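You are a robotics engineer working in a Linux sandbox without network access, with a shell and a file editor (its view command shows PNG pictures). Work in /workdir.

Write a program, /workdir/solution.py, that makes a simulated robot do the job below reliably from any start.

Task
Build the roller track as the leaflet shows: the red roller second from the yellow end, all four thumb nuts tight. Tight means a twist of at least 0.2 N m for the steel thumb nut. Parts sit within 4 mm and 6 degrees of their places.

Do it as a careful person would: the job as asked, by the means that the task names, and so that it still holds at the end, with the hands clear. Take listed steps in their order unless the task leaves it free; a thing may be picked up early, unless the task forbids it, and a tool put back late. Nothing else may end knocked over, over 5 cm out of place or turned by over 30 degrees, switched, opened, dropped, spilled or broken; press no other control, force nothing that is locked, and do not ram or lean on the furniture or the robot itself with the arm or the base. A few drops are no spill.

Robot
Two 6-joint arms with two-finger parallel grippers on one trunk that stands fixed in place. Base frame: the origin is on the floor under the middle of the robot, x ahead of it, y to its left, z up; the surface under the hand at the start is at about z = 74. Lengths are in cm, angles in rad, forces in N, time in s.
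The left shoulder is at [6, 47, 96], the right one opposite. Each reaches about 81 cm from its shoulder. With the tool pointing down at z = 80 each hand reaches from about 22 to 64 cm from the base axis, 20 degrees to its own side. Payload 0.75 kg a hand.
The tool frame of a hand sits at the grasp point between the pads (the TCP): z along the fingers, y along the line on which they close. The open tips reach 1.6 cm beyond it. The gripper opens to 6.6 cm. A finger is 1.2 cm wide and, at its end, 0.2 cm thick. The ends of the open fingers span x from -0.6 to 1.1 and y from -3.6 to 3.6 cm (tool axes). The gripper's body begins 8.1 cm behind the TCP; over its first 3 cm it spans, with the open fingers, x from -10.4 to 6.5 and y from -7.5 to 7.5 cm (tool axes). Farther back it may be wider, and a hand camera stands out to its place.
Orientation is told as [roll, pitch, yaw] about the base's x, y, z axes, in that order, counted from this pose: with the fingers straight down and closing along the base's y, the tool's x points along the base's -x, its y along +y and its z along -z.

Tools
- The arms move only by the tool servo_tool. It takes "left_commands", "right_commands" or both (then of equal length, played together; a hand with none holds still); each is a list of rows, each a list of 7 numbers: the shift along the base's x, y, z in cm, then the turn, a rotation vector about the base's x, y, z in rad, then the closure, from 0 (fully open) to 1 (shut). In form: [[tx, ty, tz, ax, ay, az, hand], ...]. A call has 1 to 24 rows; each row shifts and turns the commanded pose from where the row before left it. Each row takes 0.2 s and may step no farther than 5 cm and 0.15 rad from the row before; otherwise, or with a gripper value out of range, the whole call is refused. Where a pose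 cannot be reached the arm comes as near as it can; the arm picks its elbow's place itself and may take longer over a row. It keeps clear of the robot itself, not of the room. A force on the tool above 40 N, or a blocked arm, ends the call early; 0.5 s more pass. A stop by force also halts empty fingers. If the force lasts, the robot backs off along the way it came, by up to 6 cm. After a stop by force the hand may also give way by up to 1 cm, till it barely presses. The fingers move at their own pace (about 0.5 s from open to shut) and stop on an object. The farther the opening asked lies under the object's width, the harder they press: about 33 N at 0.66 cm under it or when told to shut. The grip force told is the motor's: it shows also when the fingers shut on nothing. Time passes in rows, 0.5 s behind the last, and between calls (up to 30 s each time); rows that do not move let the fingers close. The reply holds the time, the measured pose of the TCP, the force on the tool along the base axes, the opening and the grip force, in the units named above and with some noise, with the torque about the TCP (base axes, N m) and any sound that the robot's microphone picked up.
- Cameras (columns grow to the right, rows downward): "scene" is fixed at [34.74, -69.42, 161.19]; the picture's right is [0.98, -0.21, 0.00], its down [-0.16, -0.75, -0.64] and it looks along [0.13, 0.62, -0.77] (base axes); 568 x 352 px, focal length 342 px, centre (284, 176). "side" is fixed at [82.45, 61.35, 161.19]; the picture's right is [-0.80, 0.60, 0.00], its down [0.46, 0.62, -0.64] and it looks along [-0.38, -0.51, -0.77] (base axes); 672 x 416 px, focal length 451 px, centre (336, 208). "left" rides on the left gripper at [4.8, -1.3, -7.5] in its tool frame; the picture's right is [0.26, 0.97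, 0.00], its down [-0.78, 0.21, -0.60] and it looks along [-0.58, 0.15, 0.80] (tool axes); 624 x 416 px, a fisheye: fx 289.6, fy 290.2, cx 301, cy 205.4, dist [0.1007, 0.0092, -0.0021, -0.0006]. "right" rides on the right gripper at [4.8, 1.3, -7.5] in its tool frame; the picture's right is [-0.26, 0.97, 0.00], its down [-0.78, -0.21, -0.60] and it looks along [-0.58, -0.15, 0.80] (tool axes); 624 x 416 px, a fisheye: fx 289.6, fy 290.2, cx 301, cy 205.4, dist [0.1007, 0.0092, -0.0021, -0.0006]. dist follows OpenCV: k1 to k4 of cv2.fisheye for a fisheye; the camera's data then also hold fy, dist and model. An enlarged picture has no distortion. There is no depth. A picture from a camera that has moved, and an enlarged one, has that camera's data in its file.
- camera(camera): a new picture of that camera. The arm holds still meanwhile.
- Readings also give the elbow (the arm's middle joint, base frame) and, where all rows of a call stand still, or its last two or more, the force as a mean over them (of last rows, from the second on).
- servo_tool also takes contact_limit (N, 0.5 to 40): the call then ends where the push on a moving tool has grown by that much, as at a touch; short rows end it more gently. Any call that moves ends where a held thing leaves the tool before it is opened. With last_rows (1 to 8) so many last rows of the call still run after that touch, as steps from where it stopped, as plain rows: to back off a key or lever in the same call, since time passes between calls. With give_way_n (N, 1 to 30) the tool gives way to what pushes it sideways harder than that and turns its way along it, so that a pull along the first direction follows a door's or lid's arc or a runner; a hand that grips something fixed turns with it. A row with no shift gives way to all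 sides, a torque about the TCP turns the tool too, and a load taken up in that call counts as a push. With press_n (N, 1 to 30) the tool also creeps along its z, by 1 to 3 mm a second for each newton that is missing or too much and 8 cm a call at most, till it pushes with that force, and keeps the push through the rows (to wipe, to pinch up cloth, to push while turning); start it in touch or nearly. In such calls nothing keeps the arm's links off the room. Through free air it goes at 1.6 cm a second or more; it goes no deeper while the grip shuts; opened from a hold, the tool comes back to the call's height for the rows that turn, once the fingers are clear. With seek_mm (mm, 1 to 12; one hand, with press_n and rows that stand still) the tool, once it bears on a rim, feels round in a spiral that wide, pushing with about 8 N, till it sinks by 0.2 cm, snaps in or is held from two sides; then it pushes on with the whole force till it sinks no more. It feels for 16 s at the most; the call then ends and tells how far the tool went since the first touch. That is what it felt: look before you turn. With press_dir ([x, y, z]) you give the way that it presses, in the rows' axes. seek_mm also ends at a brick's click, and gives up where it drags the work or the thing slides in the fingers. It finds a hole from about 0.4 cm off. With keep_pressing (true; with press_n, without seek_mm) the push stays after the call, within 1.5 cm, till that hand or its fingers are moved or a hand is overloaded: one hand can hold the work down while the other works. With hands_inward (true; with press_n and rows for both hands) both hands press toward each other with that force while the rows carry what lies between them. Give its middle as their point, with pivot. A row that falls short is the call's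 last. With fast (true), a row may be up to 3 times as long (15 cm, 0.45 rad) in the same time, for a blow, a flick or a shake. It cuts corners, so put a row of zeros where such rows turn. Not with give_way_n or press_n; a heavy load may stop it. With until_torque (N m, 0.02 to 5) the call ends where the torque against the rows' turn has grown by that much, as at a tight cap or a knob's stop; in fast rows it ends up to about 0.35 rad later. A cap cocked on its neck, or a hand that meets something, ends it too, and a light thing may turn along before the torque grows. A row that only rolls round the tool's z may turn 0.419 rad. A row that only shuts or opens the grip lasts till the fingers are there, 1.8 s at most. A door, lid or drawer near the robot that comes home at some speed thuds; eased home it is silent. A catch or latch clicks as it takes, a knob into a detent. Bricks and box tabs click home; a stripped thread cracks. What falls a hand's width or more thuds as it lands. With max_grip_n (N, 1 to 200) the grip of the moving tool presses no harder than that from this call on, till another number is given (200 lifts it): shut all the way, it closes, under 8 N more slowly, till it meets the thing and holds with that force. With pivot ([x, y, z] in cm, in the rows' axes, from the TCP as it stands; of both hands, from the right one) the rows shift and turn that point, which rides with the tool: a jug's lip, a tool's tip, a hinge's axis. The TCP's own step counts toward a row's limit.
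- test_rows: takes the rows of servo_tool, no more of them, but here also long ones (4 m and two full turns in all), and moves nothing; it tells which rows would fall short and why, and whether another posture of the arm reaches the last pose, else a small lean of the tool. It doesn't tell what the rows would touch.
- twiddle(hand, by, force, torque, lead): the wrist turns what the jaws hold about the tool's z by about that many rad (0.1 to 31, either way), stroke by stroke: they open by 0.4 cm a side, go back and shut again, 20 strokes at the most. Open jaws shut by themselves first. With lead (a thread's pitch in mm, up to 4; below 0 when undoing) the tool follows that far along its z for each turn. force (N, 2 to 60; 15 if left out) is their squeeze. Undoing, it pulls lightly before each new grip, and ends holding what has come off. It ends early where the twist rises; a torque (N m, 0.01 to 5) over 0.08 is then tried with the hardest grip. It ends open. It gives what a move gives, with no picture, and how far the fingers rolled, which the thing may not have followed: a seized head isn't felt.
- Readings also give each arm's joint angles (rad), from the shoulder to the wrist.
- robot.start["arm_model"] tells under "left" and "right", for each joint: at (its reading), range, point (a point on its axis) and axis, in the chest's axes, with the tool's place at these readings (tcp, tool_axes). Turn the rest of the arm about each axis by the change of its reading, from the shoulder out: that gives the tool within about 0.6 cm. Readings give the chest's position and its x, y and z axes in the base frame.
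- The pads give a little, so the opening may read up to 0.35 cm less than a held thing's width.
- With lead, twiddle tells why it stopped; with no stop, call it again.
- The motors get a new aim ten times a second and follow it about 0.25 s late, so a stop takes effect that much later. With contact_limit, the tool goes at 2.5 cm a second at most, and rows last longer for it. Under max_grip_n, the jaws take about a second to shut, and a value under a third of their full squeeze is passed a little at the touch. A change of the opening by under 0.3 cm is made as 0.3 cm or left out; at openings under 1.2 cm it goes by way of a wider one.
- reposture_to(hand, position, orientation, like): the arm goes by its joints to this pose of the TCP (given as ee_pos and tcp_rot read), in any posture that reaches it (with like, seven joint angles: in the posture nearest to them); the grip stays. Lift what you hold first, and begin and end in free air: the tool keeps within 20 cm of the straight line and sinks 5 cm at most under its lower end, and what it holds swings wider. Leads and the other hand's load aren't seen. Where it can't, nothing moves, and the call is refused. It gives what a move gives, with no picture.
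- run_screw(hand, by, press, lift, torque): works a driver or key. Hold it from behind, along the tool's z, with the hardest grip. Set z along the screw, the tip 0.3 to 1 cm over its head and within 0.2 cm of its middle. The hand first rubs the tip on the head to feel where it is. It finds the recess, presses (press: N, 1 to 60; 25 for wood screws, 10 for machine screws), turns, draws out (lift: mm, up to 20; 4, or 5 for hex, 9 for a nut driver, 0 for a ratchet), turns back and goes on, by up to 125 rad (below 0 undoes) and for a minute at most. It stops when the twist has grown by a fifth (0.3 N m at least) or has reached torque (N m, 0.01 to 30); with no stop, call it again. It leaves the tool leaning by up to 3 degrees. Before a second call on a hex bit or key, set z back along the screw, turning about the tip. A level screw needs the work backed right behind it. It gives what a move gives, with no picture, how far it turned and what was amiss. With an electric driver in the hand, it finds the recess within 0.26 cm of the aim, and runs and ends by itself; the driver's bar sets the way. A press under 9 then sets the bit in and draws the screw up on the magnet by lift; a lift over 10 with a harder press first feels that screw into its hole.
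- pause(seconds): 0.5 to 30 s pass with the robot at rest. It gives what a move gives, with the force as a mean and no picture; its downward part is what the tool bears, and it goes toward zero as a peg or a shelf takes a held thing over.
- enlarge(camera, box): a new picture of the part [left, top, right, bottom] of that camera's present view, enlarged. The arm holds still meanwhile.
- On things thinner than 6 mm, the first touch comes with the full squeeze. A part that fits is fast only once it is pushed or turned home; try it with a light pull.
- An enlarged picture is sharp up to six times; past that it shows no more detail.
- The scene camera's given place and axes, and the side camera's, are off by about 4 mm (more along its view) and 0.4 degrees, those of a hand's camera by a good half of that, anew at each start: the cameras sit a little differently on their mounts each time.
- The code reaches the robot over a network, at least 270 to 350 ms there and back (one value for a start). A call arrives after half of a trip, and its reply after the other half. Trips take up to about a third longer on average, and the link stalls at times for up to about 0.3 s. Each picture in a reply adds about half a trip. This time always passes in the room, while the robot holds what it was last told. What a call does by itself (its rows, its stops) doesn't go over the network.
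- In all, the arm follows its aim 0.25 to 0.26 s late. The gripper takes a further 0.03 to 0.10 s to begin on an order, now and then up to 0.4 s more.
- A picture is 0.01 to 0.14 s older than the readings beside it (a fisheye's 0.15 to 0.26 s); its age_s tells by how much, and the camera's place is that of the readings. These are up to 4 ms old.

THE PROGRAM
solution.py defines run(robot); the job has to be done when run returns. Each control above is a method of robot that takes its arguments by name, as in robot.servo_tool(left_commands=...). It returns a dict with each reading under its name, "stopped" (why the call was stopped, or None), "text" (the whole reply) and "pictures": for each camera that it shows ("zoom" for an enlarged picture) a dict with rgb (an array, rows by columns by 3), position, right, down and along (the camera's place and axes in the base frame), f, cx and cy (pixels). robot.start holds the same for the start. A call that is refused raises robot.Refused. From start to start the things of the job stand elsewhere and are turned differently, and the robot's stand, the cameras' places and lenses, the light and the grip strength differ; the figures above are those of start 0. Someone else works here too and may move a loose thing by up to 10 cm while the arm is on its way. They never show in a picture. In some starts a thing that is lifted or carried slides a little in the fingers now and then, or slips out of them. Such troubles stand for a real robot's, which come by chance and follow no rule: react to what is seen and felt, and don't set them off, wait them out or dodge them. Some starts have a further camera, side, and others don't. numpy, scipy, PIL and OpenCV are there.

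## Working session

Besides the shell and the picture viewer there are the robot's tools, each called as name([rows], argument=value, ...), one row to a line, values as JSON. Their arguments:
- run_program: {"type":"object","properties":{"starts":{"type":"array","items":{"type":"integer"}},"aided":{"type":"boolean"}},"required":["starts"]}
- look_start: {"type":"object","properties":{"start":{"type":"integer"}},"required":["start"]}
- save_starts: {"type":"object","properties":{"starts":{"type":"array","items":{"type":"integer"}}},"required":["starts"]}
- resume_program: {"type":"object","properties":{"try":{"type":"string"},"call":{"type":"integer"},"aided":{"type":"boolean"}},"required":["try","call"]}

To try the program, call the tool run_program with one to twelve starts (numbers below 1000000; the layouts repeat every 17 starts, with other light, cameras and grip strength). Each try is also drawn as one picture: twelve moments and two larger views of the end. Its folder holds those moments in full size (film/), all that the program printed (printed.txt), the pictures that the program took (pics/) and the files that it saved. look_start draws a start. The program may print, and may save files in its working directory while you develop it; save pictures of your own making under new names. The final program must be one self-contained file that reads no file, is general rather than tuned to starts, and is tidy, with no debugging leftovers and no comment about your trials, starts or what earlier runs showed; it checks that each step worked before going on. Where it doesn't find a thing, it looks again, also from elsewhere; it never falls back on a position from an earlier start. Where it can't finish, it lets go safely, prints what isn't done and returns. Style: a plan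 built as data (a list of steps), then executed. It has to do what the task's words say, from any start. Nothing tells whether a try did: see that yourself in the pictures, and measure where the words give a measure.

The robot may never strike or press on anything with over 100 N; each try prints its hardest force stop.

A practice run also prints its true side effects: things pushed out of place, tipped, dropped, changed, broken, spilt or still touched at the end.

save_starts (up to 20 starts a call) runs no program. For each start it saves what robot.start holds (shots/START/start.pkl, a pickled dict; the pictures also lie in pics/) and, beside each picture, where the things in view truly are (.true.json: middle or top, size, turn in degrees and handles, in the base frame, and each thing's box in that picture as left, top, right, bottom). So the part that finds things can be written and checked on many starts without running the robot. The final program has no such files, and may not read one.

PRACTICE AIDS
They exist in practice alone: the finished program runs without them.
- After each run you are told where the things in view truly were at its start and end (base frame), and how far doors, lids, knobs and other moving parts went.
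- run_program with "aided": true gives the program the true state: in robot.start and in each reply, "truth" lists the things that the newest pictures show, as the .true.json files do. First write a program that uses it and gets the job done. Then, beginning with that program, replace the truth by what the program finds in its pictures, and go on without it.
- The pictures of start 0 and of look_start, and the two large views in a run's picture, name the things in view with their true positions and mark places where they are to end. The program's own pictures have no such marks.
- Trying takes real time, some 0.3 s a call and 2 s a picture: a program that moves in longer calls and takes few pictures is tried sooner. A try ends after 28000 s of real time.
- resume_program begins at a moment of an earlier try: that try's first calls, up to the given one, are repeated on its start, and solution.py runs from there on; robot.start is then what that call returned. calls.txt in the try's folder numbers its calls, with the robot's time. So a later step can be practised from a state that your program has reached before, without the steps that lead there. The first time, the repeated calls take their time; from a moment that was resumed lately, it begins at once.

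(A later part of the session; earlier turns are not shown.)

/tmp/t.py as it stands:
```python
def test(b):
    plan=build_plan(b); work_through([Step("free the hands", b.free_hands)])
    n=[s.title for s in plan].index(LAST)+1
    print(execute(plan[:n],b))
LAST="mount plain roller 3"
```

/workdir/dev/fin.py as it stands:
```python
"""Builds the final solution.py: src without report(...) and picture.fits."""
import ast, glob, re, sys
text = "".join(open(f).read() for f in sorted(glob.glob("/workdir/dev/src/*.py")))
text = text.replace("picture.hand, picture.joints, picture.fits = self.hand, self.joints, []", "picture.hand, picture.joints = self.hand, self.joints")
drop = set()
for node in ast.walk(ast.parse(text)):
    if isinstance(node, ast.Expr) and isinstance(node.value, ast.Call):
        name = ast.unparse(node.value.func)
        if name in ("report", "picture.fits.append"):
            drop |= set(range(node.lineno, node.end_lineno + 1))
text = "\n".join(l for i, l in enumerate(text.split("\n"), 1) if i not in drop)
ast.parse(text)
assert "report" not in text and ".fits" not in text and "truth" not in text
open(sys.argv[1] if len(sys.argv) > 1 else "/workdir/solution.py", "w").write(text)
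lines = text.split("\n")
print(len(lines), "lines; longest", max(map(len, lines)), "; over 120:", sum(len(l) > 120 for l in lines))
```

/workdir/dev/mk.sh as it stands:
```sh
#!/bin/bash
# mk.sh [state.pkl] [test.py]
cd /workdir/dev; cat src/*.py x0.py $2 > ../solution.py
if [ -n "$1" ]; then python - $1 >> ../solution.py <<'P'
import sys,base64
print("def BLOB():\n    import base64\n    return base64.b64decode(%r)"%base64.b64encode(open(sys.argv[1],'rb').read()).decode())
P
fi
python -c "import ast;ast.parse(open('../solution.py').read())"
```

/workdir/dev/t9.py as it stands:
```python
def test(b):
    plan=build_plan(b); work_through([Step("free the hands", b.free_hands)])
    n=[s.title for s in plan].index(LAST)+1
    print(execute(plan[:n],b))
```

```bash
cd /workdir/dev && python fin.py && cat /workdir/solution.py | sed -n 1,900p
```

```text
2191 lines; longest 120 ; over 120: 0
"""Builds the roller track of the leaflet with two soft arms.

Every part is found, gripped and set in by fitting its known shape to the pictures of the hand cameras.
The far side of the frame lies beyond the reach of an upright hand, so the rails are first laid aside,
parts are passed to the hand that needs them, and the frame is drawn to the front of the table.
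Lengths are in cm, angles in rad, and a pose is a 4 x 4 matrix.
"""
import itertools
from collections import Counter
from copy import copy
from dataclasses import dataclass
from functools import partial
from typing import Callable

import cv2
import numpy as np
from scipy.spatial.transform import Rotation

cv2.setNumThreads(1)

TABLE = 74.0
HANDS = ("left", "right")
SIDE = {"left": 1.0, "right": -1.0}
OTHER = {"left": "right", "right": "left"}
FULL_OPENING = 6.6
FINGERTIP = 1.75
FINGERTIP_CORNERS = np.array([(0.9, 0, 1.75), (-0.35, 0, 1.85)])
PAD = np.array([0.2, 0, FINGERTIP - 0.5])
X, Y, Z = np.eye(3)
# The axes of a tool that points down: in the base's axes, and in those of a body that it grips.
DOWN, ONTO = np.diag([-1.0, 1.0, -1.0]), np.diag([1.0, -1.0, -1.0])


# ---------------------------------------------------------------- poses

def rotation(vector):
    return cv2.Rodrigues(np.asarray(vector, float))[0]


def rotation_vector(matrix):
    return Rotation.from_matrix(matrix).as_rotvec()


def pose(position=(0, 0, 0), axes=None):
    result = np.eye(4)
    result[:3, 3] = position
    if axes is not None:
        result[:3, :3] = axes
    return result


def flat(x, y, yaw, z=TABLE):
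    return pose((x, y, z), rotation(yaw * Z))


def heading(placed):
    return np.arctan2(placed[1, 0], placed[0, 0])


def inverse(placed):
    return pose(-placed[:3, :3].T @ placed[:3, 3], placed[:3, :3].T)


def carry(placed, points):
    return points @ placed[:3, :3].T + placed[:3, 3]


def shifted(placed, shift):
    return pose(shift) @ placed


def from_twist(twist):
    return pose(twist[:3], rotation(twist[3:]))


def to_twist(placed):
    return np.r_[placed[:3, 3], rotation_vector(placed[:3, :3])]


def wrapped(angle):
    return (angle + np.pi) % (2 * np.pi) - np.pi


def between(start, end, share):
    return start @ from_twist(share * to_twist(inverse(start) @ end))


def adjoint(placed):
    axes, result = placed[:3, :3], np.zeros((6, 6))
    result[:3, :3] = result[3:, 3:] = axes
    result[:3, 3:] = np.cross(placed[:3, 3], axes.T).T
    return result


def spread(shifts, turns, pivot=np.eye(4)):
    """The covariance of a body's pose, in its own axes, that may shift along and turn about the pivot's axes."""
    root = adjoint(pivot) * np.r_[np.broadcast_to(shifts, 3), np.broadcast_to(turns, 3)]
    return root @ root.T


def unit(vector):
    return vector / np.maximum(np.linalg.norm(vector, axis=-1, keepdims=True), 1e-9)


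def dot(first, second):
    return np.sum(first * second, axis=-1)


# ---------------------------------------------------------------- shapes

# A cue weighs the relative change of red, green and blue that tells a face from what lies beside it.
ANY = (0, 0, 0)
LIGHT = (0.33, 0.34, 0.33)
METAL = (-0.5, 0, 1.5)
YELLOW = (0.5, 0.5, -1)
BLUE = (-1, 0, 1)
RED = (1, -1, 0)
DARK = (-1, 0, 0)


class Shape:
    """Points on the edges of a body, its round rods, and boxes that hide what lies behind it."""

    def __init__(self):
        self.edges = np.zeros((0, 6, 3))
        self.holes = []
        self.rods = []
        self.boxes = []

    def add(self, points, along, face, side, cue, inner_cue):
        """Edge points between two faces: `cue` holds where they lie on the outline, `inner_cue` elsewhere."""
        fields = [np.broadcast_to(field, points.shape) for field in (points, along, face, side, cue, inner_cue)]
        self.edges = np.concatenate([self.edges, np.stack(fields, axis=1)])

    def line(self, start, end, face, side, cue, inner_cue=None, gap=0.35):
        start, end = np.array(start, float), np.array(end, float)
        count = max(1, round(np.linalg.norm(end - start) / gap) - 1)
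        points = np.linspace(start, end, count + 2)[1:-1]
        self.add(points, unit(end - start), face, side, cue, cue if inner_cue is None else inner_cue)

    def ring(self, centre, axis, radius, kind, cue, inner_cue=None, count=16):
        """A circle: the "rim" of an end face, a "hole" or a "spot" in a face, or a "band" round a rod."""
        angles = np.arange(count)[:, None] * 2 * np.pi / count
        first = np.cross(axis, X if abs(axis[0]) < 0.9 else Y)
        out = np.cos(angles) * first + np.sin(angles) * np.cross(axis, first)
        face, side = {"rim": (axis, out), "hole": (axis, axis - 0.01 * out), "spot": (axis, axis + 0.01 * out),
                      "band": (out, out + 0.01 * axis)}[kind]
        if kind == "hole":
            self.holes += range(len(self.edges), len(self.edges) + count)
        self.add(centre + radius * out, np.cross(axis, out), face, unit(side), cue,
                 cue if inner_cue is None else inner_cue)

    def rod(self, start, end, radius, cue=ANY, gap=0.3):
        start, end = np.array(start, float), np.array(end, float)
        count = max(3, round(np.linalg.norm(end - start) / gap))
        self.rods.append((np.linspace(start, end, count), unit(end - start), radius, np.array(cue, float)))

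    def top(self, low, high, cue, inner_cue=None, ends=True):
        (x0, y0), (x1, y1, z) = low[:2], high
        for y, side in ((y0, -Y), (y1, Y)):
            self.line((x0, y, z), (x1, y, z), Z, side, cue, inner_cue)
        for x, side in ((x0, -X), (x1, X)) if ends else ():
            self.line((x, y0, z), (x, y1, z), Z, side, cue, inner_cue, gap=0.25)

    def include(self, other, placed, edges=True):
        """Adds another shape that stands square to this one."""
        turn = placed[:3, :3].T
        self.boxes += [np.sort(carry(placed, np.array(box, float)), axis=0) for box in other.boxes]
        if edges:
            moved = other.edges.copy()
            moved[:, 0] = carry(placed, moved[:, 0])
            moved[:, 1:4] = moved[:, 1:4] @ turn
            self.edges = np.concatenate([self.edges, moved])
            self.rods += [(carry(placed, points), axis @ turn, radius, cue) for points, axis, radius, cue in other.rods]
        return self

    def hides(self, points, eye):
        hidden = np.zeros(len(points), bool)
        rays = eye - points
        rays = np.where(np.abs(rays) < 1e-9, 1e-9, rays)
        for low, high in self.boxes:
            first, second = (np.add(low, 0.03) - points) / rays, (np.subtract(high, 0.03) - points) / rays
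            enters, leaves = np.minimum(first, second).max(axis=1), np.maximum(first, second).min(axis=1)
            hidden |= (leaves > np.maximum(enters, 0)) & (enters < 1)
        return hidden

    def seen_from(self, eye):
        """The edge points in view, with their directions, the way off their face, and their cues."""
        points, along, face, side, cue, inner_cue = self.edges.transpose(1, 0, 2)
        sight = unit(eye - points)
        face_seen, side_seen = dot(sight, face) > 0.02, dot(sight, side) > 0.02
        blend = dot(face, side)[:, None]
        off = unit(np.where(face_seen[:, None], side - blend * face, face - blend * side))
        cue = np.where((face_seen & side_seen)[:, None], inner_cue, cue)
        found = [np.stack([points, along, off, cue], axis=1)[face_seen | side_seen]]
        found[0] = found[0][~self.hides(found[0][:, 0], eye)]
        for middle, axis, radius, cue in self.rods:
            toward = eye - middle[0] - axis * dot(eye - middle[0], axis)
            lean = min(radius / np.linalg.norm(toward), 0.99)
            for sign in (-1, 1):
                off = lean * unit(toward) + sign * np.sqrt(1 - lean ** 2) * np.cross(axis, unit(toward))
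                rows = np.stack(np.broadcast_arrays(middle + radius * off, axis, off, cue), axis=1)
                found.append(rows if radius > 1 and len(self.boxes) < 3 else rows[~self.hides(rows[:, 0], eye)])
        return np.concatenate(found).transpose(1, 0, 2)


# The frame's x runs toward its yellow end, and its z up from the table.
FRAME_LENGTH, FRAME_OUTER, FRAME_INNER, WALL_TOP = 17.0, 9.8, 7.5, 4.8
SLOTS = (12.5, 7.5, 2.5, -2.5, -7.5, -12.5)
SLOT_FLOOR, AXLE_RADIUS = 3.8, 0.35
STUD_X, STUD_Y, STUD_TOP = 10.0, 8.7, 8.1
BAR_X, BAR_TOP, PIN_Y, PIN_TOP = 15.8, 3.0, 4.0, 5.2
# The boxes of the frame that have the colour of a part.
FRAME_COLOURS = {"yellow": [((BAR_X - 1.4, -FRAME_INNER, 0), (BAR_X + 1.4, FRAME_INNER, BAR_TOP))],
                 "dark": [((-BAR_X - 1.4, -FRAME_INNER, 0), (-BAR_X + 1.4, FRAME_INNER, BAR_TOP))],
                 "light": [((-FRAME_LENGTH, y - 1.3, 0), (FRAME_LENGTH, y + 1.3, WALL_TOP)) for y in (-STUD_Y, STUD_Y)]}


def stud_shape(foot):
    shape = Shape()
    shape.rod((0, 0, foot + 0.25), (0, 0, STUD_TOP - 0.15), 0.3, gap=0.15 if foot > WALL_TOP else 0.3)
    shape.ring(STUD_TOP * Z, Z, 0.228, "spot", ANY, count=10)
    return shape


def frame_shape():
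    shape = Shape()
    bounds = np.r_[-FRAME_LENGTH - 0.635, sorted(SLOTS), FRAME_LENGTH + 0.635]
    for y0, y1 in ((-FRAME_OUTER, -FRAME_INNER), (FRAME_INNER, FRAME_OUTER)):
        shape.boxes.append(((-FRAME_LENGTH, y0, 0), (FRAME_LENGTH, y1, SLOT_FLOOR)))
        for start, end in zip(bounds[:-1] + 0.635, bounds[1:] - 0.635):
            shape.top((start, y0), (end, y1, WALL_TOP), METAL)
            shape.boxes.append(((start, y0, 0), (end, y1, WALL_TOP)))
        for x in SLOTS:
            for y, side in ((y0, -Y), (y1, Y)):
                shape.line((x - 0.435, y, SLOT_FLOOR), (x + 0.435, y, SLOT_FLOOR), Z, side, METAL, gap=0.25)
        for x in (-STUD_X, STUD_X):
            shape.include(stud_shape(WALL_TOP), pose((x, np.sign(y0) * STUD_Y, 0)))
    for x, cue, inner_cue in ((BAR_X, YELLOW, LIGHT), (-BAR_X, DARK, ANY)):
        shape.boxes.append(((x - 1.2, -FRAME_INNER, 0), (x + 1.2, FRAME_INNER, BAR_TOP)))
        for side in (-X, X):
            middle = np.array([x, 0, BAR_TOP]) + 1.19 * side
            shape.line(middle - FRAME_INNER * Y, middle + FRAME_INNER * Y, Z, side, cue, inner_cue)
        for y in (-PIN_Y, PIN_Y):
            shape.rod((x, y, BAR_TOP + 0.5), (x, y, PIN_TOP - 0.2), 0.4, METAL)
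            shape.ring(np.array([x, y, PIN_TOP]), Z, 0.25, "spot", LIGHT, count=10)
    return shape


def bar_shape(size, hole_x, hole_radius, cue):
    """A bar along x with two upright holes."""
    shape = Shape()
    x, y, z = np.divide(size, 2)
    shape.boxes.append(((-x, -y, -z), (x, y, z)))
    shape.top((-x, -y), (x, y, z), cue, ANY if cue == DARK else LIGHT)
    for sign in (-1, 1):
        shape.ring(np.array([sign * hole_x, 0, z]), Z, hole_radius, "hole", LIGHT)
        shape.line((-x, sign * y, -z), (x, sign * y, -z), sign * Y, -Z, cue, gap=0.9)
        shape.line((sign * x, -y, -z), (sign * x, y, -z), sign * X, -Z, cue, gap=0.6)
        for other in (-1, 1):
            shape.line((sign * x, other * y, -z), (sign * x, other * y, z), sign * X, other * Y, cue, ANY, gap=0.5)
    return shape


def roller_shape(cue):
    """A roller along x."""
    shape = Shape()
    shape.rod(-6.4 * X, 6.4 * X, 1.5, cue)
    shape.boxes += [((-7.1, -1.37, -0.6), (7.1, 1.37, 0.6)), ((-7.1, -1.05, -1.05), (7.1, 1.05, 1.05))]
    for side in (-X, X):
        shape.ring(6.6 * side, side, 1.5, "band", LIGHT if cue == ANY else RED, count=40)
        shape.rod(7.4 * side, 8.25 * side, AXLE_RADIUS, gap=0.2)
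    return shape


def nut_face():
    shape = Shape()
    shape.ring(0.71 * Z, Z, 1.17, "rim", ANY, count=56)
    shape.ring(0.71 * Z, Z, 0.3, "hole", LIGHT, count=24)
    return shape


def nut_shape():
    """A knurled disc on a collar."""
    shape = nut_face()
    shape.rod(-0.1 * Z, 0.55 * Z, 1.19)
    shape.ring(-0.21 * Z, -Z, 1.17, "rim", ANY, count=24)
    shape.ring(-0.71 * Z, -Z, 0.78, "rim", ANY, count=32)
    shape.ring(-0.71 * Z, -Z, 0.35, "hole", LIGHT, count=24)
    for angle in np.radians((22, 45, 68)):
        x, y = np.cos(angle), np.sin(angle)
        shape.boxes += [((-radius * x, -radius * y, low), (radius * x, radius * y, high))
                        for radius, low, high in ((1.17, -0.21, 0.71), (0.78, -0.71, 0))]
    return shape


# Ways to lie on the table, as rotation vectors.
UPRIGHT, ON_SIDE, ON_END, FLIPPED = (0, 0, 0), (np.pi / 2, 0, 0), (0, -np.pi / 2, 0), (0, np.pi, 0)


@dataclass(eq=False)
class Kind:
    """A sort of part. Its origin is in its middle, and the fingers close along its y."""
    name: str
    size: tuple
    shape: Shape
    colour: str
    offset: float       # how far off its middle it is gripped, so that the camera sees an end or a hole
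    tips: float         # how high above its middle the fingertips end
    gripped: float      # what the opening reads while it is held
    entry: float        # how far it sinks after it first meets the frame
    span: float         # how far off its middle it meets the frame
    righting: dict      # the ways it can lie tipped, each with the way to lay it down so that it gets nearer to upright
    round_about: int = None

    def hull(self):
        """Points on the part's surface that are the first to touch something."""
        if self.round_about == 2:
            return np.array([(radius * np.cos(angle), radius * np.sin(angle), z) for angle in np.arange(8) * np.pi / 4
                             for radius, z in ((1.22, 0.71), (1.22, -0.21), (0.8, -0.71))])
        corners = itertools.product(np.linspace(-0.5, 0.5, int(self.size[0])), (-0.5, 0.5), (-0.5, 0.5))
        return np.array(list(corners)) * self.size

    def tipped(self, x, y, yaw, lie):
        """The part's pose when it touches the table in this way."""
        axes = rotation(yaw * Z) @ rotation(lie)
        return pose((x, y, TABLE - np.min(self.hull() @ axes[2])), axes)

    def grip(self, tilt, offset):
        """The tool's pose in the part's axes."""
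        tool = pose(axes=rotation(tilt * Y) @ ONTO)
        lowest = carry(tool, FINGERTIP_CORNERS)[:, 2].min()
        return shifted(tool, (offset - carry(tool, PAD)[0], 0, self.tips - lowest))

    def tipped_grips(self, lie):
        """The tool's poses, in the part's axes, that grip it while it lies tipped, each with its cost."""
        placed, grips, upended = self.tipped(0, 0, 0, lie), [], ON_END in (lie, self.righting.get(lie))
        tilts = {0.5: 0.01, 0.65: 0, 0.8: 0.01} if self is NUT or upended else {0: 0, 0.25: 0.4, 0.5: 1.5}
        for spin, sign, tilt in itertools.product((0, np.pi), (-1, 1), tilts):
            tool = flat(0, 0, spin, placed[2, 3]) @ self.grip(sign * tilt, self.offset)
            tool = shifted(tool, 0.25 * (self is NUT) * placed[:3, 2] + upended * (3.5 * placed[:3, 0] - Z))
            tool = shifted(tool, max(0, TABLE + 0.25 - carry(tool, FINGERTIP_CORNERS)[:, 2].min()) * Z)
            grips.append((inverse(placed) @ tool, tilts[tilt]))
        return grips

    def spins(self):
< truncated lines 348-591 >
...How far the command of each joint must lead before friction lets the joint follow.
SLACK = np.array([0.002, 0.014, 0.006, 0.003, 0.004, 0.003])


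class Trouble(Exception):
    """A step did not work out."""


def forward(hand, joints):
    """The tool's pose at these joint angles."""
    spin, placed = -SIDE[hand] * Z, pose(SHOULDER[hand])
    links = (0 * Z, UPPER_ARM, FOREARM * Z, 0 * Z, 0 * Z, HAND_LENGTH * Z)
    for axis, angle, link in zip((spin, Y, Y, spin, Y, spin), joints, links):
        turn = rotation(axis * angle)
        placed = placed @ pose(turn @ link, turn)
    return placed


def backward(hand, tool):
    """The joint angles, elbow up, for a pose of the tool; out of reach, those of the stretched arm."""
    wrist = tool[:3, 3] - HAND_LENGTH * tool[:3, 2] - SHOULDER[hand]
    upper, far = np.linalg.norm(UPPER_ARM), np.linalg.norm(wrist)
    waist, slope = np.arctan2(wrist[1], wrist[0]), np.arccos(wrist[2] / far)
    shoulder = slope - np.arccos(min(1, (upper ** 2 + far ** 2 - FOREARM ** 2) / (2 * upper * far)))
    forearm = slope + np.arccos(min(1, (FOREARM ** 2 + far ** 2 - upper ** 2) / (2 * FOREARM * far)))
    shoulder -= np.arctan2(UPPER_ARM[0], UPPER_ARM[2])
    rest = (rotation(waist * Z) @ rotation(forearm * Y)).T @ tool[:3, :3]
    spin = -SIDE[hand]
    return np.array([spin * waist, shoulder, forearm - shoulder, spin * np.arctan2(rest[1, 2], rest[0, 2]),
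                     np.arccos(np.clip(rest[2, 2], -1, 1)), spin * np.arctan2(rest[2, 1], -rest[2, 0])])


def keeps_posture(path):
    """Tells whether the wrist can follow these joint angles without flipping over."""
    path = np.reshape(path, (-1, 6))
    return np.all(path[:, 4] > 0.2) and np.all(np.abs(np.diff(path, axis=0)) < 1.0)


def within_reach(hand, tool):
    """The pose, drawn in toward the shoulder if the arm would be stretched."""
    wrist = tool[:3, 3] - HAND_LENGTH * tool[:3, 2] - SHOULDER[hand]
    excess = np.linalg.norm(wrist[:2]) - np.sqrt(59.7 ** 2 - wrist[2] ** 2)
    return shifted(tool, -max(excess, 0) * unit(wrist * (1, 1, 0)))


def leaned(hand, tool):
    """The pose, with the hand leaning back toward the shoulder as far as the arm's length asks."""
    axis = np.cross(unit((tool[:3, 3] - SHOULDER[hand]) * (1, 1, 0)), Z)
    for lean in np.arange(0, 0.9, 0.03):
        result = pose(tool[:3, 3], rotation(axis * lean) @ tool[:3, :3])
        if np.linalg.norm(result[:3, 3] - HAND_LENGTH * result[:3, 2] - SHOULDER[hand]) < 58.5:
            break
    return within_reach(hand, result)


def upright_tool(position, yaw=0.0, pitch=0.0):
    return pose(position, rotation(yaw * Z) @ rotation(pitch * Y) @ DOWN)


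def read_tool(reply, hand):
    return pose(reply[hand + "_ee_pos"], Rotation.from_euler("xyz", reply[hand + "_tcp_rot"]).as_matrix() @ DOWN)


def eased(count):
    """The shares of a way after each row, for a move of about so many rows that begins and ends gently."""
    lengths = np.ones(int(np.ceil(count))) if count < 1.3 else np.r_[0.4, np.ones(int(np.ceil(count - 0.7))), 0.35]
    return np.cumsum(lengths) / max(lengths.sum(), 1)


class Calibration:
    """A Kalman filter over the frame's place and each arm's errors: joint zeros, stand and camera mount."""

    ARM = {"left": slice(0, 18), "right": slice(18, 36)}
    FRAME = slice(36, 39)

    def __init__(self, start):
        self.nominal_mount = {hand: inverse(read_tool(start, hand)) @ Picture(start["pictures"][hand]).camera
                              for hand in HANDS}
        self.state = np.zeros(39)
        sizes = np.r_[0.04, 0.008, 0.008, 0.07, 0.04, 0.06, [0.25] * 3, [0.003] * 3, [0.2] * 3, [0.004] * 3]
        self.covariance = np.diag(np.r_[sizes, sizes, 1, 1, 0.03] ** 2)
        for hand in HANDS:
            # The errors of the joints turn the hand, but leave its fingertips within some millimetres.
            joints = backward(hand, read_tool(start, hand))
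            self.correct(self.slopes(lambda: self.tool(hand, joints))[:3], np.zeros(3), np.eye(3) / 0.9 ** 2)

    def stand(self, hand):
        shoulder = pose(SHOULDER[hand])
        return shoulder @ from_twist(self.state[self.ARM[hand]][6:12]) @ inverse(shoulder)

    def tool(self, hand, joints):
        """Where the tool truly is when the joints read so."""
        return self.stand(hand) @ forward(hand, joints + self.state[self.ARM[hand]][:6])

    def joints(self, hand, tool):
        return backward(hand, inverse(self.stand(hand)) @ tool) - self.state[self.ARM[hand]][:6]

    def mount(self, hand):
        return self.nominal_mount[hand] @ from_twist(self.state[self.ARM[hand]][12:])

    def camera(self, hand, joints):
        return self.tool(hand, joints) @ self.mount(hand)

    def frame(self):
        return flat(*self.state[self.FRAME])

    def put_frame(self, placed, shift, turn):
        self.state[self.FRAME] = *placed[:2, 3], heading(placed)
        self.covariance[self.FRAME] = self.covariance[:, self.FRAME] = 0
        self.loosen_frame(shift, turn)

    def loosen_frame(self, shift, turn):
        self.covariance[self.FRAME, self.FRAME] += np.diag([shift, shift, turn]) ** 2

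    def slopes(self, locate):
        """How a pose that follows from the state moves with it, in the pose's own axes."""
        back, result = inverse(locate()), np.zeros((6, len(self.state)))
        for index in range(len(self.state)):
            self.state[index] += 1e-5
            change = back @ locate()
            self.state[index] -= 1e-5
            result[:, index] = np.r_[change[:3, 3], change[2, 1], change[0, 2], change[1, 0]] / 1e-5
        return result

    def looseness(self, locate):
        slopes = self.slopes(locate)
        return slopes @ self.covariance @ slopes.T

    def correct(self, slopes, surprise, information):
        shared = self.covariance @ slopes.T
        gain = shared @ information @ np.linalg.inv(np.eye(len(surprise)) + slopes @ shared @ information)
        self.state += gain @ surprise
        self.covariance -= gain @ shared.T
        self.covariance = (self.covariance + self.covariance.T) / 2

    def observe(self, locate, fit):
        """Takes in a fit of the body whose pose in the camera's axes `locate` predicts."""
        unmodelled = spread(0.035, 0.002, inverse(fit.placed))
        information = fit.information @ np.linalg.inv(np.eye(6) + unmodelled @ fit.information)
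        state, covariance = self.state.copy(), self.covariance.copy()
        for _ in range(3):
            slopes = self.slopes(locate)
            surprise = to_twist(inverse(locate()) @ fit.placed) + slopes @ (self.state - state)
            self.state, self.covariance = state.copy(), covariance.copy()
            self.correct(slopes, surprise, information)


class Arm:
    """One arm: its readings, its commanded joint angles, and how far these lead the readings against friction."""

    def __init__(self, rig, hand):
        self.rig, self.hand = rig, hand
        self.command, self.lead = self.joints, np.zeros(6)
        self.closure = 0.0

    @property
    def joints(self):
        return backward(self.hand, read_tool(self.rig.reply, self.hand))

    @property
    def tool(self):
        return self.rig.calibration.tool(self.hand, self.joints)

    @property
    def opening(self):
        return self.rig.reply[self.hand + "_grip_width"]

    def line(self, start, goal, step):
        """Joint angles, row by row, along a straight line."""
        length, turn = np.linalg.norm(np.reshape(to_twist(inverse(start) @ goal), (2, 3)), axis=1)
        return [self.rig.calibration.joints(self.hand, between(start, goal, share))
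                for share in eased(max(length / step, turn / 0.1))]

    def arc(self, start, goal, step, lever, bulge=0.0):
        """Poses, row by row, along an arc round the shoulder; what the hand holds stays level."""
        ends = [self.rig.calibration.joints(self.hand, tool) for tool in (start, goal)]
        turn = goal[:3, :3] @ start[:3, :3].T
        yaw = np.arctan2(turn[1, 0] - turn[0, 1], turn[0, 0] + turn[1, 1])
        by_joints = -SIDE[self.hand] * (ends[1] - ends[0]) @ (1, 0, 0, 0, 0, -1)
        yaw = by_joints + wrapped(yaw - by_joints)
        tilt = rotation_vector(rotation(-yaw * Z) @ turn)
        first, last = (np.array([np.hypot(x, y), np.arctan2(y, x), z])
                       for x, y, z in (start[:3, 3] - SHOULDER[self.hand], goal[:3, 3] - SHOULDER[self.hand]))
        length = np.linalg.norm(np.abs(last - first) * (1, max(first[0], last[0]), 1) + 2.5 * abs(bulge) * X)
        tools = []
        for share in eased(max(length, np.linalg.norm(tilt + yaw * Z) * lever) / step):
            radius, bearing, height = first + share * (last - first) + bulge * np.sin(np.pi * share) * X
            tool = pose(SHOULDER[self.hand] + (radius * np.cos(bearing), radius * np.sin(bearing), height),
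                        rotation(share * yaw * Z) @ rotation(share * tilt) @ start[:3, :3])
            tools.append(within_reach(self.hand, tool))
        return tools

    def through(self, tools):
        return [self.rig.calibration.joints(self.hand, within_reach(self.hand, tool)) for tool in tools]

    def route(self, goal, height, step=4.0):
        """Joint angles that lead up to a safe height, across, and down to a pose."""
        start = self.tool
        up, over = (within_reach(self.hand, shifted(tool, max(height - tool[2, 3], 0) * Z)) for tool in (start, goal))
        across = self.through(self.arc(up, over, step, step / 0.135))
        if not keeps_posture(across):
            across = list(np.linspace(*self.through([up, over]), 40))
        return self.line(start, up, 2.5) + across + self.line(over, goal, 2.5)

    def commands(self, path):
        """The joint angles with their leads, from the present ones on, that bring the arm along a path."""
        if not keeps_posture(path):
            raise Trouble("the wrist cannot go that way")
        result, before, lead = [self.joints + self.lead], self.joints, np.clip(self.lead, -SLACK, SLACK)
        for joints in path:
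            moves = np.abs(joints - before) > (0.0003, 0.0006, 0.001, 0.0012, 0.0015, 0.0015)
            lead = np.where(moves, np.sign(joints - before) * SLACK, lead)
            before = np.where(moves, joints, before)
            result.append(before + lead)
        return result

    def rows(self, commands):
        poses, rows = [forward(self.hand, self.command + joints - commands[0]) for joints in commands], []
        for before, after in zip(poses, poses[1:]):
            row = np.r_[after[:3, 3] - before[:3, 3], rotation_vector(after[:3, :3] @ before[:3, :3].T)]
            parts = int(max(np.linalg.norm(row[:3]) / 4.9, np.linalg.norm(row[3:]) / 0.148)) + 1
            rows += [[*(row / parts).tolist(), self.closure]] * parts
        return rows

    def still(self, count=1):
        return [[0.0] * 6 + [self.closure]] * count

    def follow(self, path, touching=False):
        self.rig.play({self: self.commands(path)}, touching)

    def move(self, goal, step=2.0, touching=False):
        self.follow(self.line(self.tool, goal, step), touching)

    def settle(self, goal, tolerance, lever=4.0, tries=4):
        """Moves on until the fingertips, and what lies a lever's length from them, are level with a pose."""
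        for _ in range(tries):
            tool = self.tool
            turn = rotation_vector(tool[:3, :3] @ goal[:3, :3].T)
            if np.linalg.norm(np.r_[(tool - goal)[:3, 3] * (1, 1, 0.5), lever * turn * (0.3, 0.3, 1)]) < tolerance:
                break
            self.move(goal)

    def order_opening(self, opening):
        """The fingers go to this opening with the next move."""
        self.closure = float(np.clip(1 - opening / FULL_OPENING, 0, 1))

    def open_to(self, opening):
        self.order_opening(opening)
        self.rig.play({self: [self.joints + self.lead]}, touching=True)

    def relax(self):
        """Takes the lead out of the command, so that friction alone holds the joints where they are."""
        self.rig.play({self: [self.joints + self.lead, self.joints]})

    def fix_command(self):
        """Commands the present pose afresh, so that it is known exactly. The hand must be in free air."""
        tool = forward(self.hand, self.command)
        self.command = backward(self.hand, tool)
        self.rig.call("reposture_to", hand=self.hand, position=tool[:3, 3].tolist(),
                      orientation=Rotation.from_matrix(tool[:3, :3] @ DOWN).as_euler("xyz").tolist(),
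                      like=np.insert(self.command, 2, 0).tolist())

    def roll(self, angle, step=0.4, rest=0, **stop):
        """Sets the fingers as ordered, then turns the wrist alone to an angle that grows clockwise."""
        turn = angle + SIDE[self.hand] * self.command[5]
        count = int(abs(turn) / step) + 1
        row = [0.0, 0.0, 0.0, *(forward(self.hand, self.command)[:3, 2] * turn / count).tolist(), self.closure]
        rows = self.still() + [row] * count + self.still(rest)
        stopped = self.rig.call("servo_tool", **{self.hand + "_commands": rows}, **stop)["stopped"]
        self.command[5], self.lead[5] = -SIDE[self.hand] * angle, 0
        if stopped:
            self.command, self.lead = self.joints, np.zeros(6)
        return stopped

    def look(self):
        """A picture of the hand's camera, with its true place."""
        picture = Picture(self.rig.call("camera", camera=self.hand)["pictures"][self.hand])
        picture.mask_fingers(self.rig.calibration.mount(self.hand), self.opening, 0.03)
        picture.hand, picture.joints = self.hand, self.joints
        return picture


class Rig:
    """The robot with both arms."""

    def __init__(self, robot):
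        self.robot, self.reply = robot, robot.start
        self.calibration = Calibration(robot.start)
        self.arms = {hand: Arm(self, hand) for hand in HANDS}

    def call(self, tool, **arguments):
        try:
            reply = getattr(self.robot, tool)(**arguments)
        except self.robot.Refused as refusal:
            raise Trouble(f"a call was refused: {refusal}") from refusal
        if "left_ee_pos" in reply:
            self.reply = reply
        return reply

    def move(self, goals, step):
        """Moves the arms together, each along a straight line."""
        self.play({arm: arm.commands(arm.line(arm.tool, goal, step)) for arm, goal in goals.items()})

    def play(self, commands, touching=False):
        """Plays commanded joint angles on one arm or both. In touch, what the arm lags is kept as its strain."""
        rows = {arm: arm.rows(joints) for arm, joints in commands.items()}
        count = max(1, *map(len, rows.values()))
        rows = {arm.hand + "_commands": own + arm.still(count - len(own)) for arm, own in rows.items()}
        for first in range(0, count, 24):
            stopped = self.call("servo_tool", **{key: own[first:first + 24] for key, own in rows.items()})["stopped"]
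            if stopped:
```

```bash
cd /workdir/dev && cp ../solution.py old/final2.py && (cat t9.py; echo; echo 'LAST="mount end stop 1"') > /tmp/t.py; ./mk.sh ../runs/029_start449/state_0484.pkl /tmp/t.py; ls ../runs/029_start449/ | head -50; cat x0.py; cat src/h_plan.py
```

```text
calls.txt
film
film.png
looks.pkl
pics
printed.txt
report.txt
rolls.txt
solution.py
state_0037.pkl
state_0078.pkl
state_0118.pkl
state_0175.pkl
state_0232.pkl
state_0267.pkl
state_0292.pkl
state_0301.pkl
state_0304.pkl
state_0331.pkl
state_0359.pkl
state_0386.pkl
state_0412.pkl
state_0435.pkl
state_0446.pkl
state_0449.pkl
state_0484.pkl
state_0536.pkl
state_0540.pkl
state_0580.pkl
state_0581.pkl
state_0582.pkl
state_0585.pkl
state_0586.pkl
state_0587.pkl
state_0607.pkl
state_0609.pkl
state_0636.pkl
state_0660.pkl
state_0687.pkl
state_0711.pkl
state_0713.pkl
state_0716.pkl
state_0743.pkl
state_0772.pkl
state_0792.pkl
state_0862.pkl
state_0882.pkl
state_0931.pkl
state_0953.pkl
state_0993.pkl


import pickle, time, os, json, traceback
np.set_printoptions(precision=1,suppress=True,linewidth=200)
STATE={}
def report(*a):
    with open('report.txt','a') as f: print('%4d %6.1f'%(STATE.get('calls',0),STATE['rig'].reply['time_s']) if 'rig' in STATE else '',*a,file=f)
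    if a[0]=='STEP' and 'builder' in STATE and 'calls' in STATE: save_state(STATE['builder'],a[1])
_call=Rig.call
def call2(self,tool,**k):
    STATE['rig']=self
    r=_call(self,tool,**k); self.last=r; STATE['calls']=STATE.get('calls',0)+1
    extra=[l for l in r['text'].split('\n') if l and not l.startswith(('left_','right_','chest','time','stops so far','left joints allow','right joints allow'))]
    if extra and tool not in('camera','enlarge'): report('NOTE',' | '.join(extra))
    return r
Rig.call=call2
_look=Arm.look
def flush():
    if 'pic' in STATE:
        p,meta=STATE.pop('pic'); meta['fits']=[(Outline(p,s,T,o).pixels.astype(np.float32),T) for s,T,o in p.fits]
        with open('looks.pkl','ab') as f: pickle.dump(meta,f)
def look2(self):
    flush(); p=_look(self); c=self.rig.calibration; shot=dict(self.rig.last['pictures'][self.hand]); b=STATE.get('builder')
    shot['rgb']=cv2.imencode('.png',shot['rgb'])[1]
    STATE['pic']=p,dict(call=STATE['calls'],hand=self.hand,shot=shot,joints=p.joints,camera=c.camera(self.hand,p.joints),mount=c.mount(self.hand),opening=self.opening,truth=self.rig.last.get('truth'),frame=c.frame(),cal=(c.state.copy(),c.covariance.copy()),parts=[(q.kind.name,b.bench.place_of(q),q.held,q.mounted) for q in b.bench.parts] if b else [])
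    return p
Arm.look=look2
def save_state(b,tag):
    S=dict(cal=b.calibration.__dict__,calibrated=b.calibrated,arms={h:(a.lead,a.closure,a.command) for h,a in b.rig.arms.items()},bench={k:v for k,v in b.bench.__dict__.items() if k not in('parts','calibration')},parts=[{**p.__dict__,'kind':p.kind.name,'holder':p.holder and p.holder.hand} for p in b.bench.parts],unsure=b.unsure and b.bench.parts.index(b.unsure),doubts=b.doubts,calls=STATE['calls'],reply={k:v for k,v in b.rig.reply.items() if k!='pictures'},tag=tag)
    import zlib
    open(f'state_{STATE["calls"]:04d}.pkl','wb').write(zlib.compress(pickle.dumps(S)))
def load_state(robot,blob):
    import zlib
    S=pickle.loads(zlib.decompress(blob)); b=Builder.__new__(Builder); c=Calibration.__new__(Calibration); c.__dict__=S['cal']
    b.calibration=c; b.calibrated=S['calibrated']; b.rig=Rig.__new__(Rig); b.rig.robot=robot; b.rig.reply=S['reply']; b.rig.calibration=c; b.rig.arms={h:Arm(b.rig,h) for h in HANDS}
    for h,a in b.rig.arms.items(): a.lead,a.closure,a.command=S['arms'][h]
    b.bench=Bench(c); b.bench.__dict__.update(S['bench'])
    for p,q in zip(b.bench.parts,S['parts']): p.__dict__.update({**q,'kind':p.kind,'holder':b.rig.arms.get(q['holder'])})
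    b.unsure=None if S.get('unsure') is None else b.bench.parts[S['unsure']]; b.doubts=S.get('doubts',[])
    STATE.update(calls=S['calls'],builder=b,rig=b.rig,tag=S['tag']); return b
_init=Builder.__init__
def init2(self,robot): _init(self,robot); STATE['builder']=self
Builder.__init__=init2
_run=run
def run(robot):
    t0=time.time()
    try:
        if 'BLOB' in globals():
            b=load_state(robot,BLOB()); plan=build_plan(b); i=[s.title for s in plan].index(STATE['tag']) if STATE['tag']!='free the hands' else None
            if 'test' in globals(): test(b)
            else:
                f=work_through(plan[i:]) if i is not None else 1
                work_through([Step("free the hands", b.free_hands)])
                if f: print(execute(plan,b))
        else: _run(robot)
    except Exception: report(traceback.format_exc()); print(traceback.format_exc()[-600:])
    flush(); print('end real %.0f cpu %.0f calls %d'%(time.time()-t0,time.process_time(),STATE.get('calls',0)))
_roll=Arm.roll
def roll2(self,angle,step=0.4,rest=0,**stop):
    r=_roll(self,angle,step,rest,**stop); R=self.rig.reply
    with open('rolls.txt','a') as f: print(STATE['calls'],self.hand,rest,self.closure,'%.4f %.4f'%(angle,wrapped(angle+SIDE[self.hand]*self.joints[5])),R[self.hand+'_ft_torque'][2],self.opening,R[self.hand+'_gripper_force'],int(bool(r)),file=f)
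    return r
Arm.roll=roll2


# ---------------------------------------------------------------- the plan

TRIES_PER_STEP = 7


@dataclass(eq=False)
class Step:
    """One thing to do. A step is passed over while `done` holds."""
    title: str
    action: Callable
    done: Callable = lambda: False


def build_plan(builder):
    bench = builder.bench
    plan = [Step("find the frame and the parts", builder.survey),
            Step("set upright what has tipped over", builder.put_all_right),
            Step("find a way for the frame", bench.plan_drag, bench.frame_is_near)]
    plan += [Step(f"lay each {kind.name} ready", partial(builder.lay_ready, kind), bench.frame_is_near)
             for kind in (RAIL, END_STOP, ENTRY_BLOCK, NUT, RED_ROLLER, PLAIN_ROLLER)]
    plan += [Step("draw the frame nearer", builder.draw_frame, bench.frame_is_near)]
    for kind in LEAFLET:
        for number, part in enumerate((part for part in bench.parts if part.kind is kind), 1):
            name = f"{kind.name} {number}"
            plan.append(Step(f"mount {name}", partial(builder.mount, part), partial(getattr, part, "mounted")))
            if kind is NUT:
                plan.append(Step(f"tighten {name}", partial(builder.tighten, part), partial(getattr, part, "tight")))
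    return plan + [Step("check the track", builder.inspect)]


def work_through(plan):
    """Does the steps that are not done yet; gives the one that failed, or None."""
    for step in plan:
        if not step.done():
            try:
                report("STEP", step.title)
                step.action()
            except Trouble as trouble:
                print(f"{step.title}: {trouble}")
                report("TROUBLE", step.title, trouble)
                return step
    return None


def execute(plan, builder):
    """After a failed step the hands are freed and the plan is taken up from the top, with a fresh look."""
    failures = Counter()
    while True:
        failed = work_through(plan)
        for _ in range(2):
            if work_through([Step("free the hands", builder.free_hands)]) is None:
                break
        failures[failed] += 1
        if failed is None or failures[failed] == TRIES_PER_STEP:
            return failed


def run(robot):
    builder = Builder(robot)
    plan = build_plan(builder)
    failed = execute(plan, builder)
    if failed is None:
        print("The roller track is built, and its four thumb nuts are tight.")
    else:
        print("Not done: " + "; ".join(step.title for step in plan[plan.index(failed):] if not step.done()))
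```

resume_program(try="029_start449", call=484, aided=true)

```text
start 449: the program ran to its end; ended at 1110 s after 118 calls; force stops 0; side effects: none; picture: runs/031_start449/film.png
truly, at the start (base frame, cm): track frame middle [54.1, 12.1, 78.0], turned -94.0 degrees; plain roller middle [62.2, 57.2, 75.5], turned -75.0 degrees; plain roller middle [49.4, 40.6, 76.1], turned -84.0 degrees; plain roller middle [58.4, -16.2, 76.1], turned -84.0 degrees; plain roller middle [59.0, -22.2, 76.1], turned -84.0 degrees; brake roller middle [49.9, 34.6, 76.1], turned -84.0 degrees; plain roller middle [59.5, -28.1, 76.1], turned -84.0 degrees; guide rail middle [27.6, 11.1, 75.1], turned -91.0 degrees; guide rail middle [37.2, 8.5, 75.1], turned -96.0 degrees; end stop middle [37.7, 37.5, 76.3], turned -4.0 degrees; entry block middle [29.5, 36.8, 75.3], turned -21.0 degrees; steel thumb nut middle [29.7, -21.6, 74.7], turned 176.0 degrees; steel thumb nut middle [36.2, -35.4, 74.7], turned 63.0 degrees; steel thumb nut middle [26.9, -12.1, 74.7], turned 78.0 degrees; steel thumb nut middle [35.2, -26.1, 74.7], turned 59.0 degrees; roller rest middle [49.4, 40.6, 74.5], turned -84.0 degrees
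truly, at the end (base frame, cm): track frame middle [33.7, 0.2, 78.0], turned -90.0 degrees; plain roller middle [33.6, 12.6, 78.2], turned -90.0 degrees; plain roller middle [33.7, 7.6, 78.2], turned -90.0 degrees; plain roller middle [33.8, -2.3, 78.2], turned -90.0 degrees; plain roller middle [33.8, 2.7, 78.2], turned -90.0 degrees; brake roller middle [33.8, -7.3, 78.2], turned -90.0 degrees; plain roller middle [33.9, -12.3, 78.2], turned -90.0 degrees; guide rail middle [44.2, 60.0, 75.1], turned 30.0 degrees; guide rail middle [39.5, 52.3, 75.1], turned 30.0 degrees; end stop middle [33.9, -15.6, 79.3], turned -90.0 degrees; entry block middle [29.5, 36.8, 75.3], turned -21.0 degrees; steel thumb nut middle [31.8, 27.0, 74.7], turned -155.0 degrees; steel thumb nut middle [36.2, -35.4, 74.7], turned 63.0 degrees; steel thumb nut middle [58.9, 49.4, 74.7], turned 137.0 degrees; steel thumb nut middle [35.2, -26.1, 74.7], turned 59.0 degrees; roller rest middle [49.3, 40.6, 74.5], turned -84.0 degrees
None
end real 324 cpu 52 calls 602
```

```bash
cd /workdir && grep -v "fit\|FIT" runs/031_start449/report.txt | cut -c1-200 | head -60; cd dev && python fin.py && cmp ../solution.py old/final2.py && echo same
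```

```text
 484  850.5 STEP free the hands
 488  860.6 STEP find the frame and the parts
 515  895.0   frame left q 0.93 n 638 [-0.3 -0.1 -0.2  0.3  1.2 -0.8]
 515  895.0   frame right q 0.92 n 629 [ 0.7 -0.3 -0.4 -0.8 -0.9  1.6]
 515  895.0   frame left q 0.78 n 356 [-0.6  0.1 -0.2  0.2  1.6 -0.8]
 515  895.0   frame right q 0.83 n 338 [-0.  -0.6 -0.3 -1.7 -0.1 -0.6]
 515  895.0   frame left q 0.75 n 260 [ 0.2  0.8  0.2  0.1 -0.5  1.5]
 515  895.0   frame right q 0.87 n 244 [-0.1 -0.5  0.3 -1.2  0.8 -0.1]
 515  895.0   frame left q 0.87 n 226 [ 0.5 -0.2  0.2 -1.1 -1.2  2. ]
 515  895.0   frame right q 0.79 n 213 [-0.3  0.1  0.4  0.9  0.8  1. ]
 515  895.0   candidate rail 0.99 [39.  52.2]
 515  895.0   part rail q 0.63 n 230 [ 2.8  0.8  0.4  0.9 -3.3 15.5]
 515  895.0   candidate rail 0.74 [50.8 63.8]
 515  895.0   part rail q 0.56 n 289 [-1.8  4.1  0.2  1.  -0.9 19.1]
 515  895.0   candidate end stop 0.84 [ 39.5 -19. ]
 515  895.0   part end stop q 0.33 n 153 [-5.6  0.3  0.   0.1 -0.4 46.2]
 515  895.0   part end stop q 0.29 n 153 [-2.9  0.6  0.   0.2 -0.8 49.8]
 515  895.0   candidate end stop 0.80 [ 39.5 -21. ]
 515  895.0   part end stop q 0.38 n 153 [-5.1  1.   0.1 -0.2  0.3 48.4]
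 515  895.0   part end stop q 0.31 n 153 [-2.4  1.6  0.1 -0.2 -0.3 50.1]
 515  895.0   candidate end stop 0.42 [ 37.5 -22.8]
 515  895.0   part end stop q 0.03 n 133 [-0.9  0.   0.   0.  -0.1  1.2]
 515  895.0   candidate end stop 0.40 [ 40.8 -23. ]
 515  895.0   part end stop q 0.06 n 140 [ 0.8 -1.   0.   0.   0.1  2.5]
 515  895.0   candidate end stop 0.39 [ 35.2 -22.8]
 515  895.0   part end stop q 0.09 n 139 [ -0.4   0.1   0.   -0.3  -0.  -24. ]
 515  895.0   candidate end stop 0.35 [ 43.  -23.5]
 515  895.0   part end stop q 0.12 n 153 [-4.5  0.7  0.  -0.1 -0.2  7.6]
 515  895.0   candidate end stop 0.33 [ 45.  -23.5]
 515  895.0   part end stop q 0.07 n 135 [ 0.8 -0.8  0.  -0.  -0.1  0.1]
 515  895.0   candidate end stop 0.30 [ 33.2 -22.5]
 515  895.0   part end stop q 0.07 n 151 [ 1.9 -3.9  0.1  0.  -0.2 -7.1]
 515  895.0   candidate end stop 0.21 [ 46.8 -17.2]
 515  895.0   part end stop q 0.03 n 138 [ 1.9 -2.6  0.   0.2  0.2 10.4]
 515  895.0   candidate entry block 0.97 [29.2 36.5]
 515  895.0   part entry block q 0.92 n 141 [  3.5   1.2  -0.2  -0.1  -0.1 -16.6]
 515  895.0   candidate thumb nut 1.00 [ 36.  -35.5]
 515  895.0   part thumb nut q 0.94 n 96 [1.1 1.5 0.  0.3 0.  0. ]
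 515  895.0   candidate thumb nut 1.00 [31.5 26.8]
 515  895.0   part thumb nut q 0.94 n 99 [ 1.2  3.4 -0.2 -0.9  0.1  0. ]
 515  895.0   candidate thumb nut 1.00 [ 35. -26.]
 515  895.0   part thumb nut q 0.89 n 98 [ 0.3 -1.  -0.  -0.2  0.1  0. ]
 515  895.0   candidate thumb nut 0.99 [58.8 49.5]
 515  895.0   part thumb nut q 0.87 n 98 [-0.7  0.2  0.  -0.1  0.1  0. ]
 515  895.0   lead end stop 0.84 [ 39.5 -19.   76.3] 175
 523  928.3   examine end stop ['-0.08', '0.73', '0.00'] [ 40.2 -20.8  75. ] [ -0.3 100.   -0.2]
 523  928.3 STEP set upright what has tipped over
 532  969.0   examine end stop ['-0.16', '0.83', '0.00'] [ 40.2 -20.7  75.1] [  0.8 100.    0.5]
 532  969.0 TURN end stop right 0.60 [ 44.5 -20.9  76.3] [-0.5  0.  -0.9] [ 41.  -26.4  84.3] [ 0.7 -0.5 -0.5]
 542  991.8    opening 4.57 28.7 [-0.4 -0.4  0.4]
 542  991.8    carry 14 [83.3 83.7 85.  86.2 87.2 87.2 87.3 87.3 87.4 87.4 87.4 87.  87.2 87.2]
 545  999.0    lay [0.9 1.3 1.5] [ 1.1 18.  -1.8 -0.7 -6.5 21.5]
 546 1000.1    lay [2.1 1.1 1.1] [ -1.8  19.1   8.1   9.5 -10.9  18.3]
 551 1007.2 TURN end stop right 0.52 [ 42.4 -26.6  84.7] [-0.2 -0.4 -0.9] [ 43.4 -30.   76.7] [ 0.   0.9 -0.5]
 557 1017.6    opening 2.14 28.4 [-0.6 -1.1 -1.8]
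 557 1017.6    carry 14 [86.7 86.7 86.6 86.6 86.6 86.4 86.  85.5 84.7 83.8 82.8 81.6 80.3 78.9]
 560 1024.1    lay [ 1.7 -0.9 -0.9] [ 3.6 15.2 -5.6 -1.4  0.2 -1.5]
 561 1025.2    lay [ 2.6 -0.4 -1.2] [ 2.9 18.2 -3.9 -7.2  6.  -4.4]
 575 1060.9   examine end stop ['0.95', '0.27', '0.00'] [ 43.9 -25.7  76.3] [  0.1   0.1 100. ]
 575 1060.9 STEP mount end stop 1
2191 lines; longest 120 ; over 120: 0
same
```

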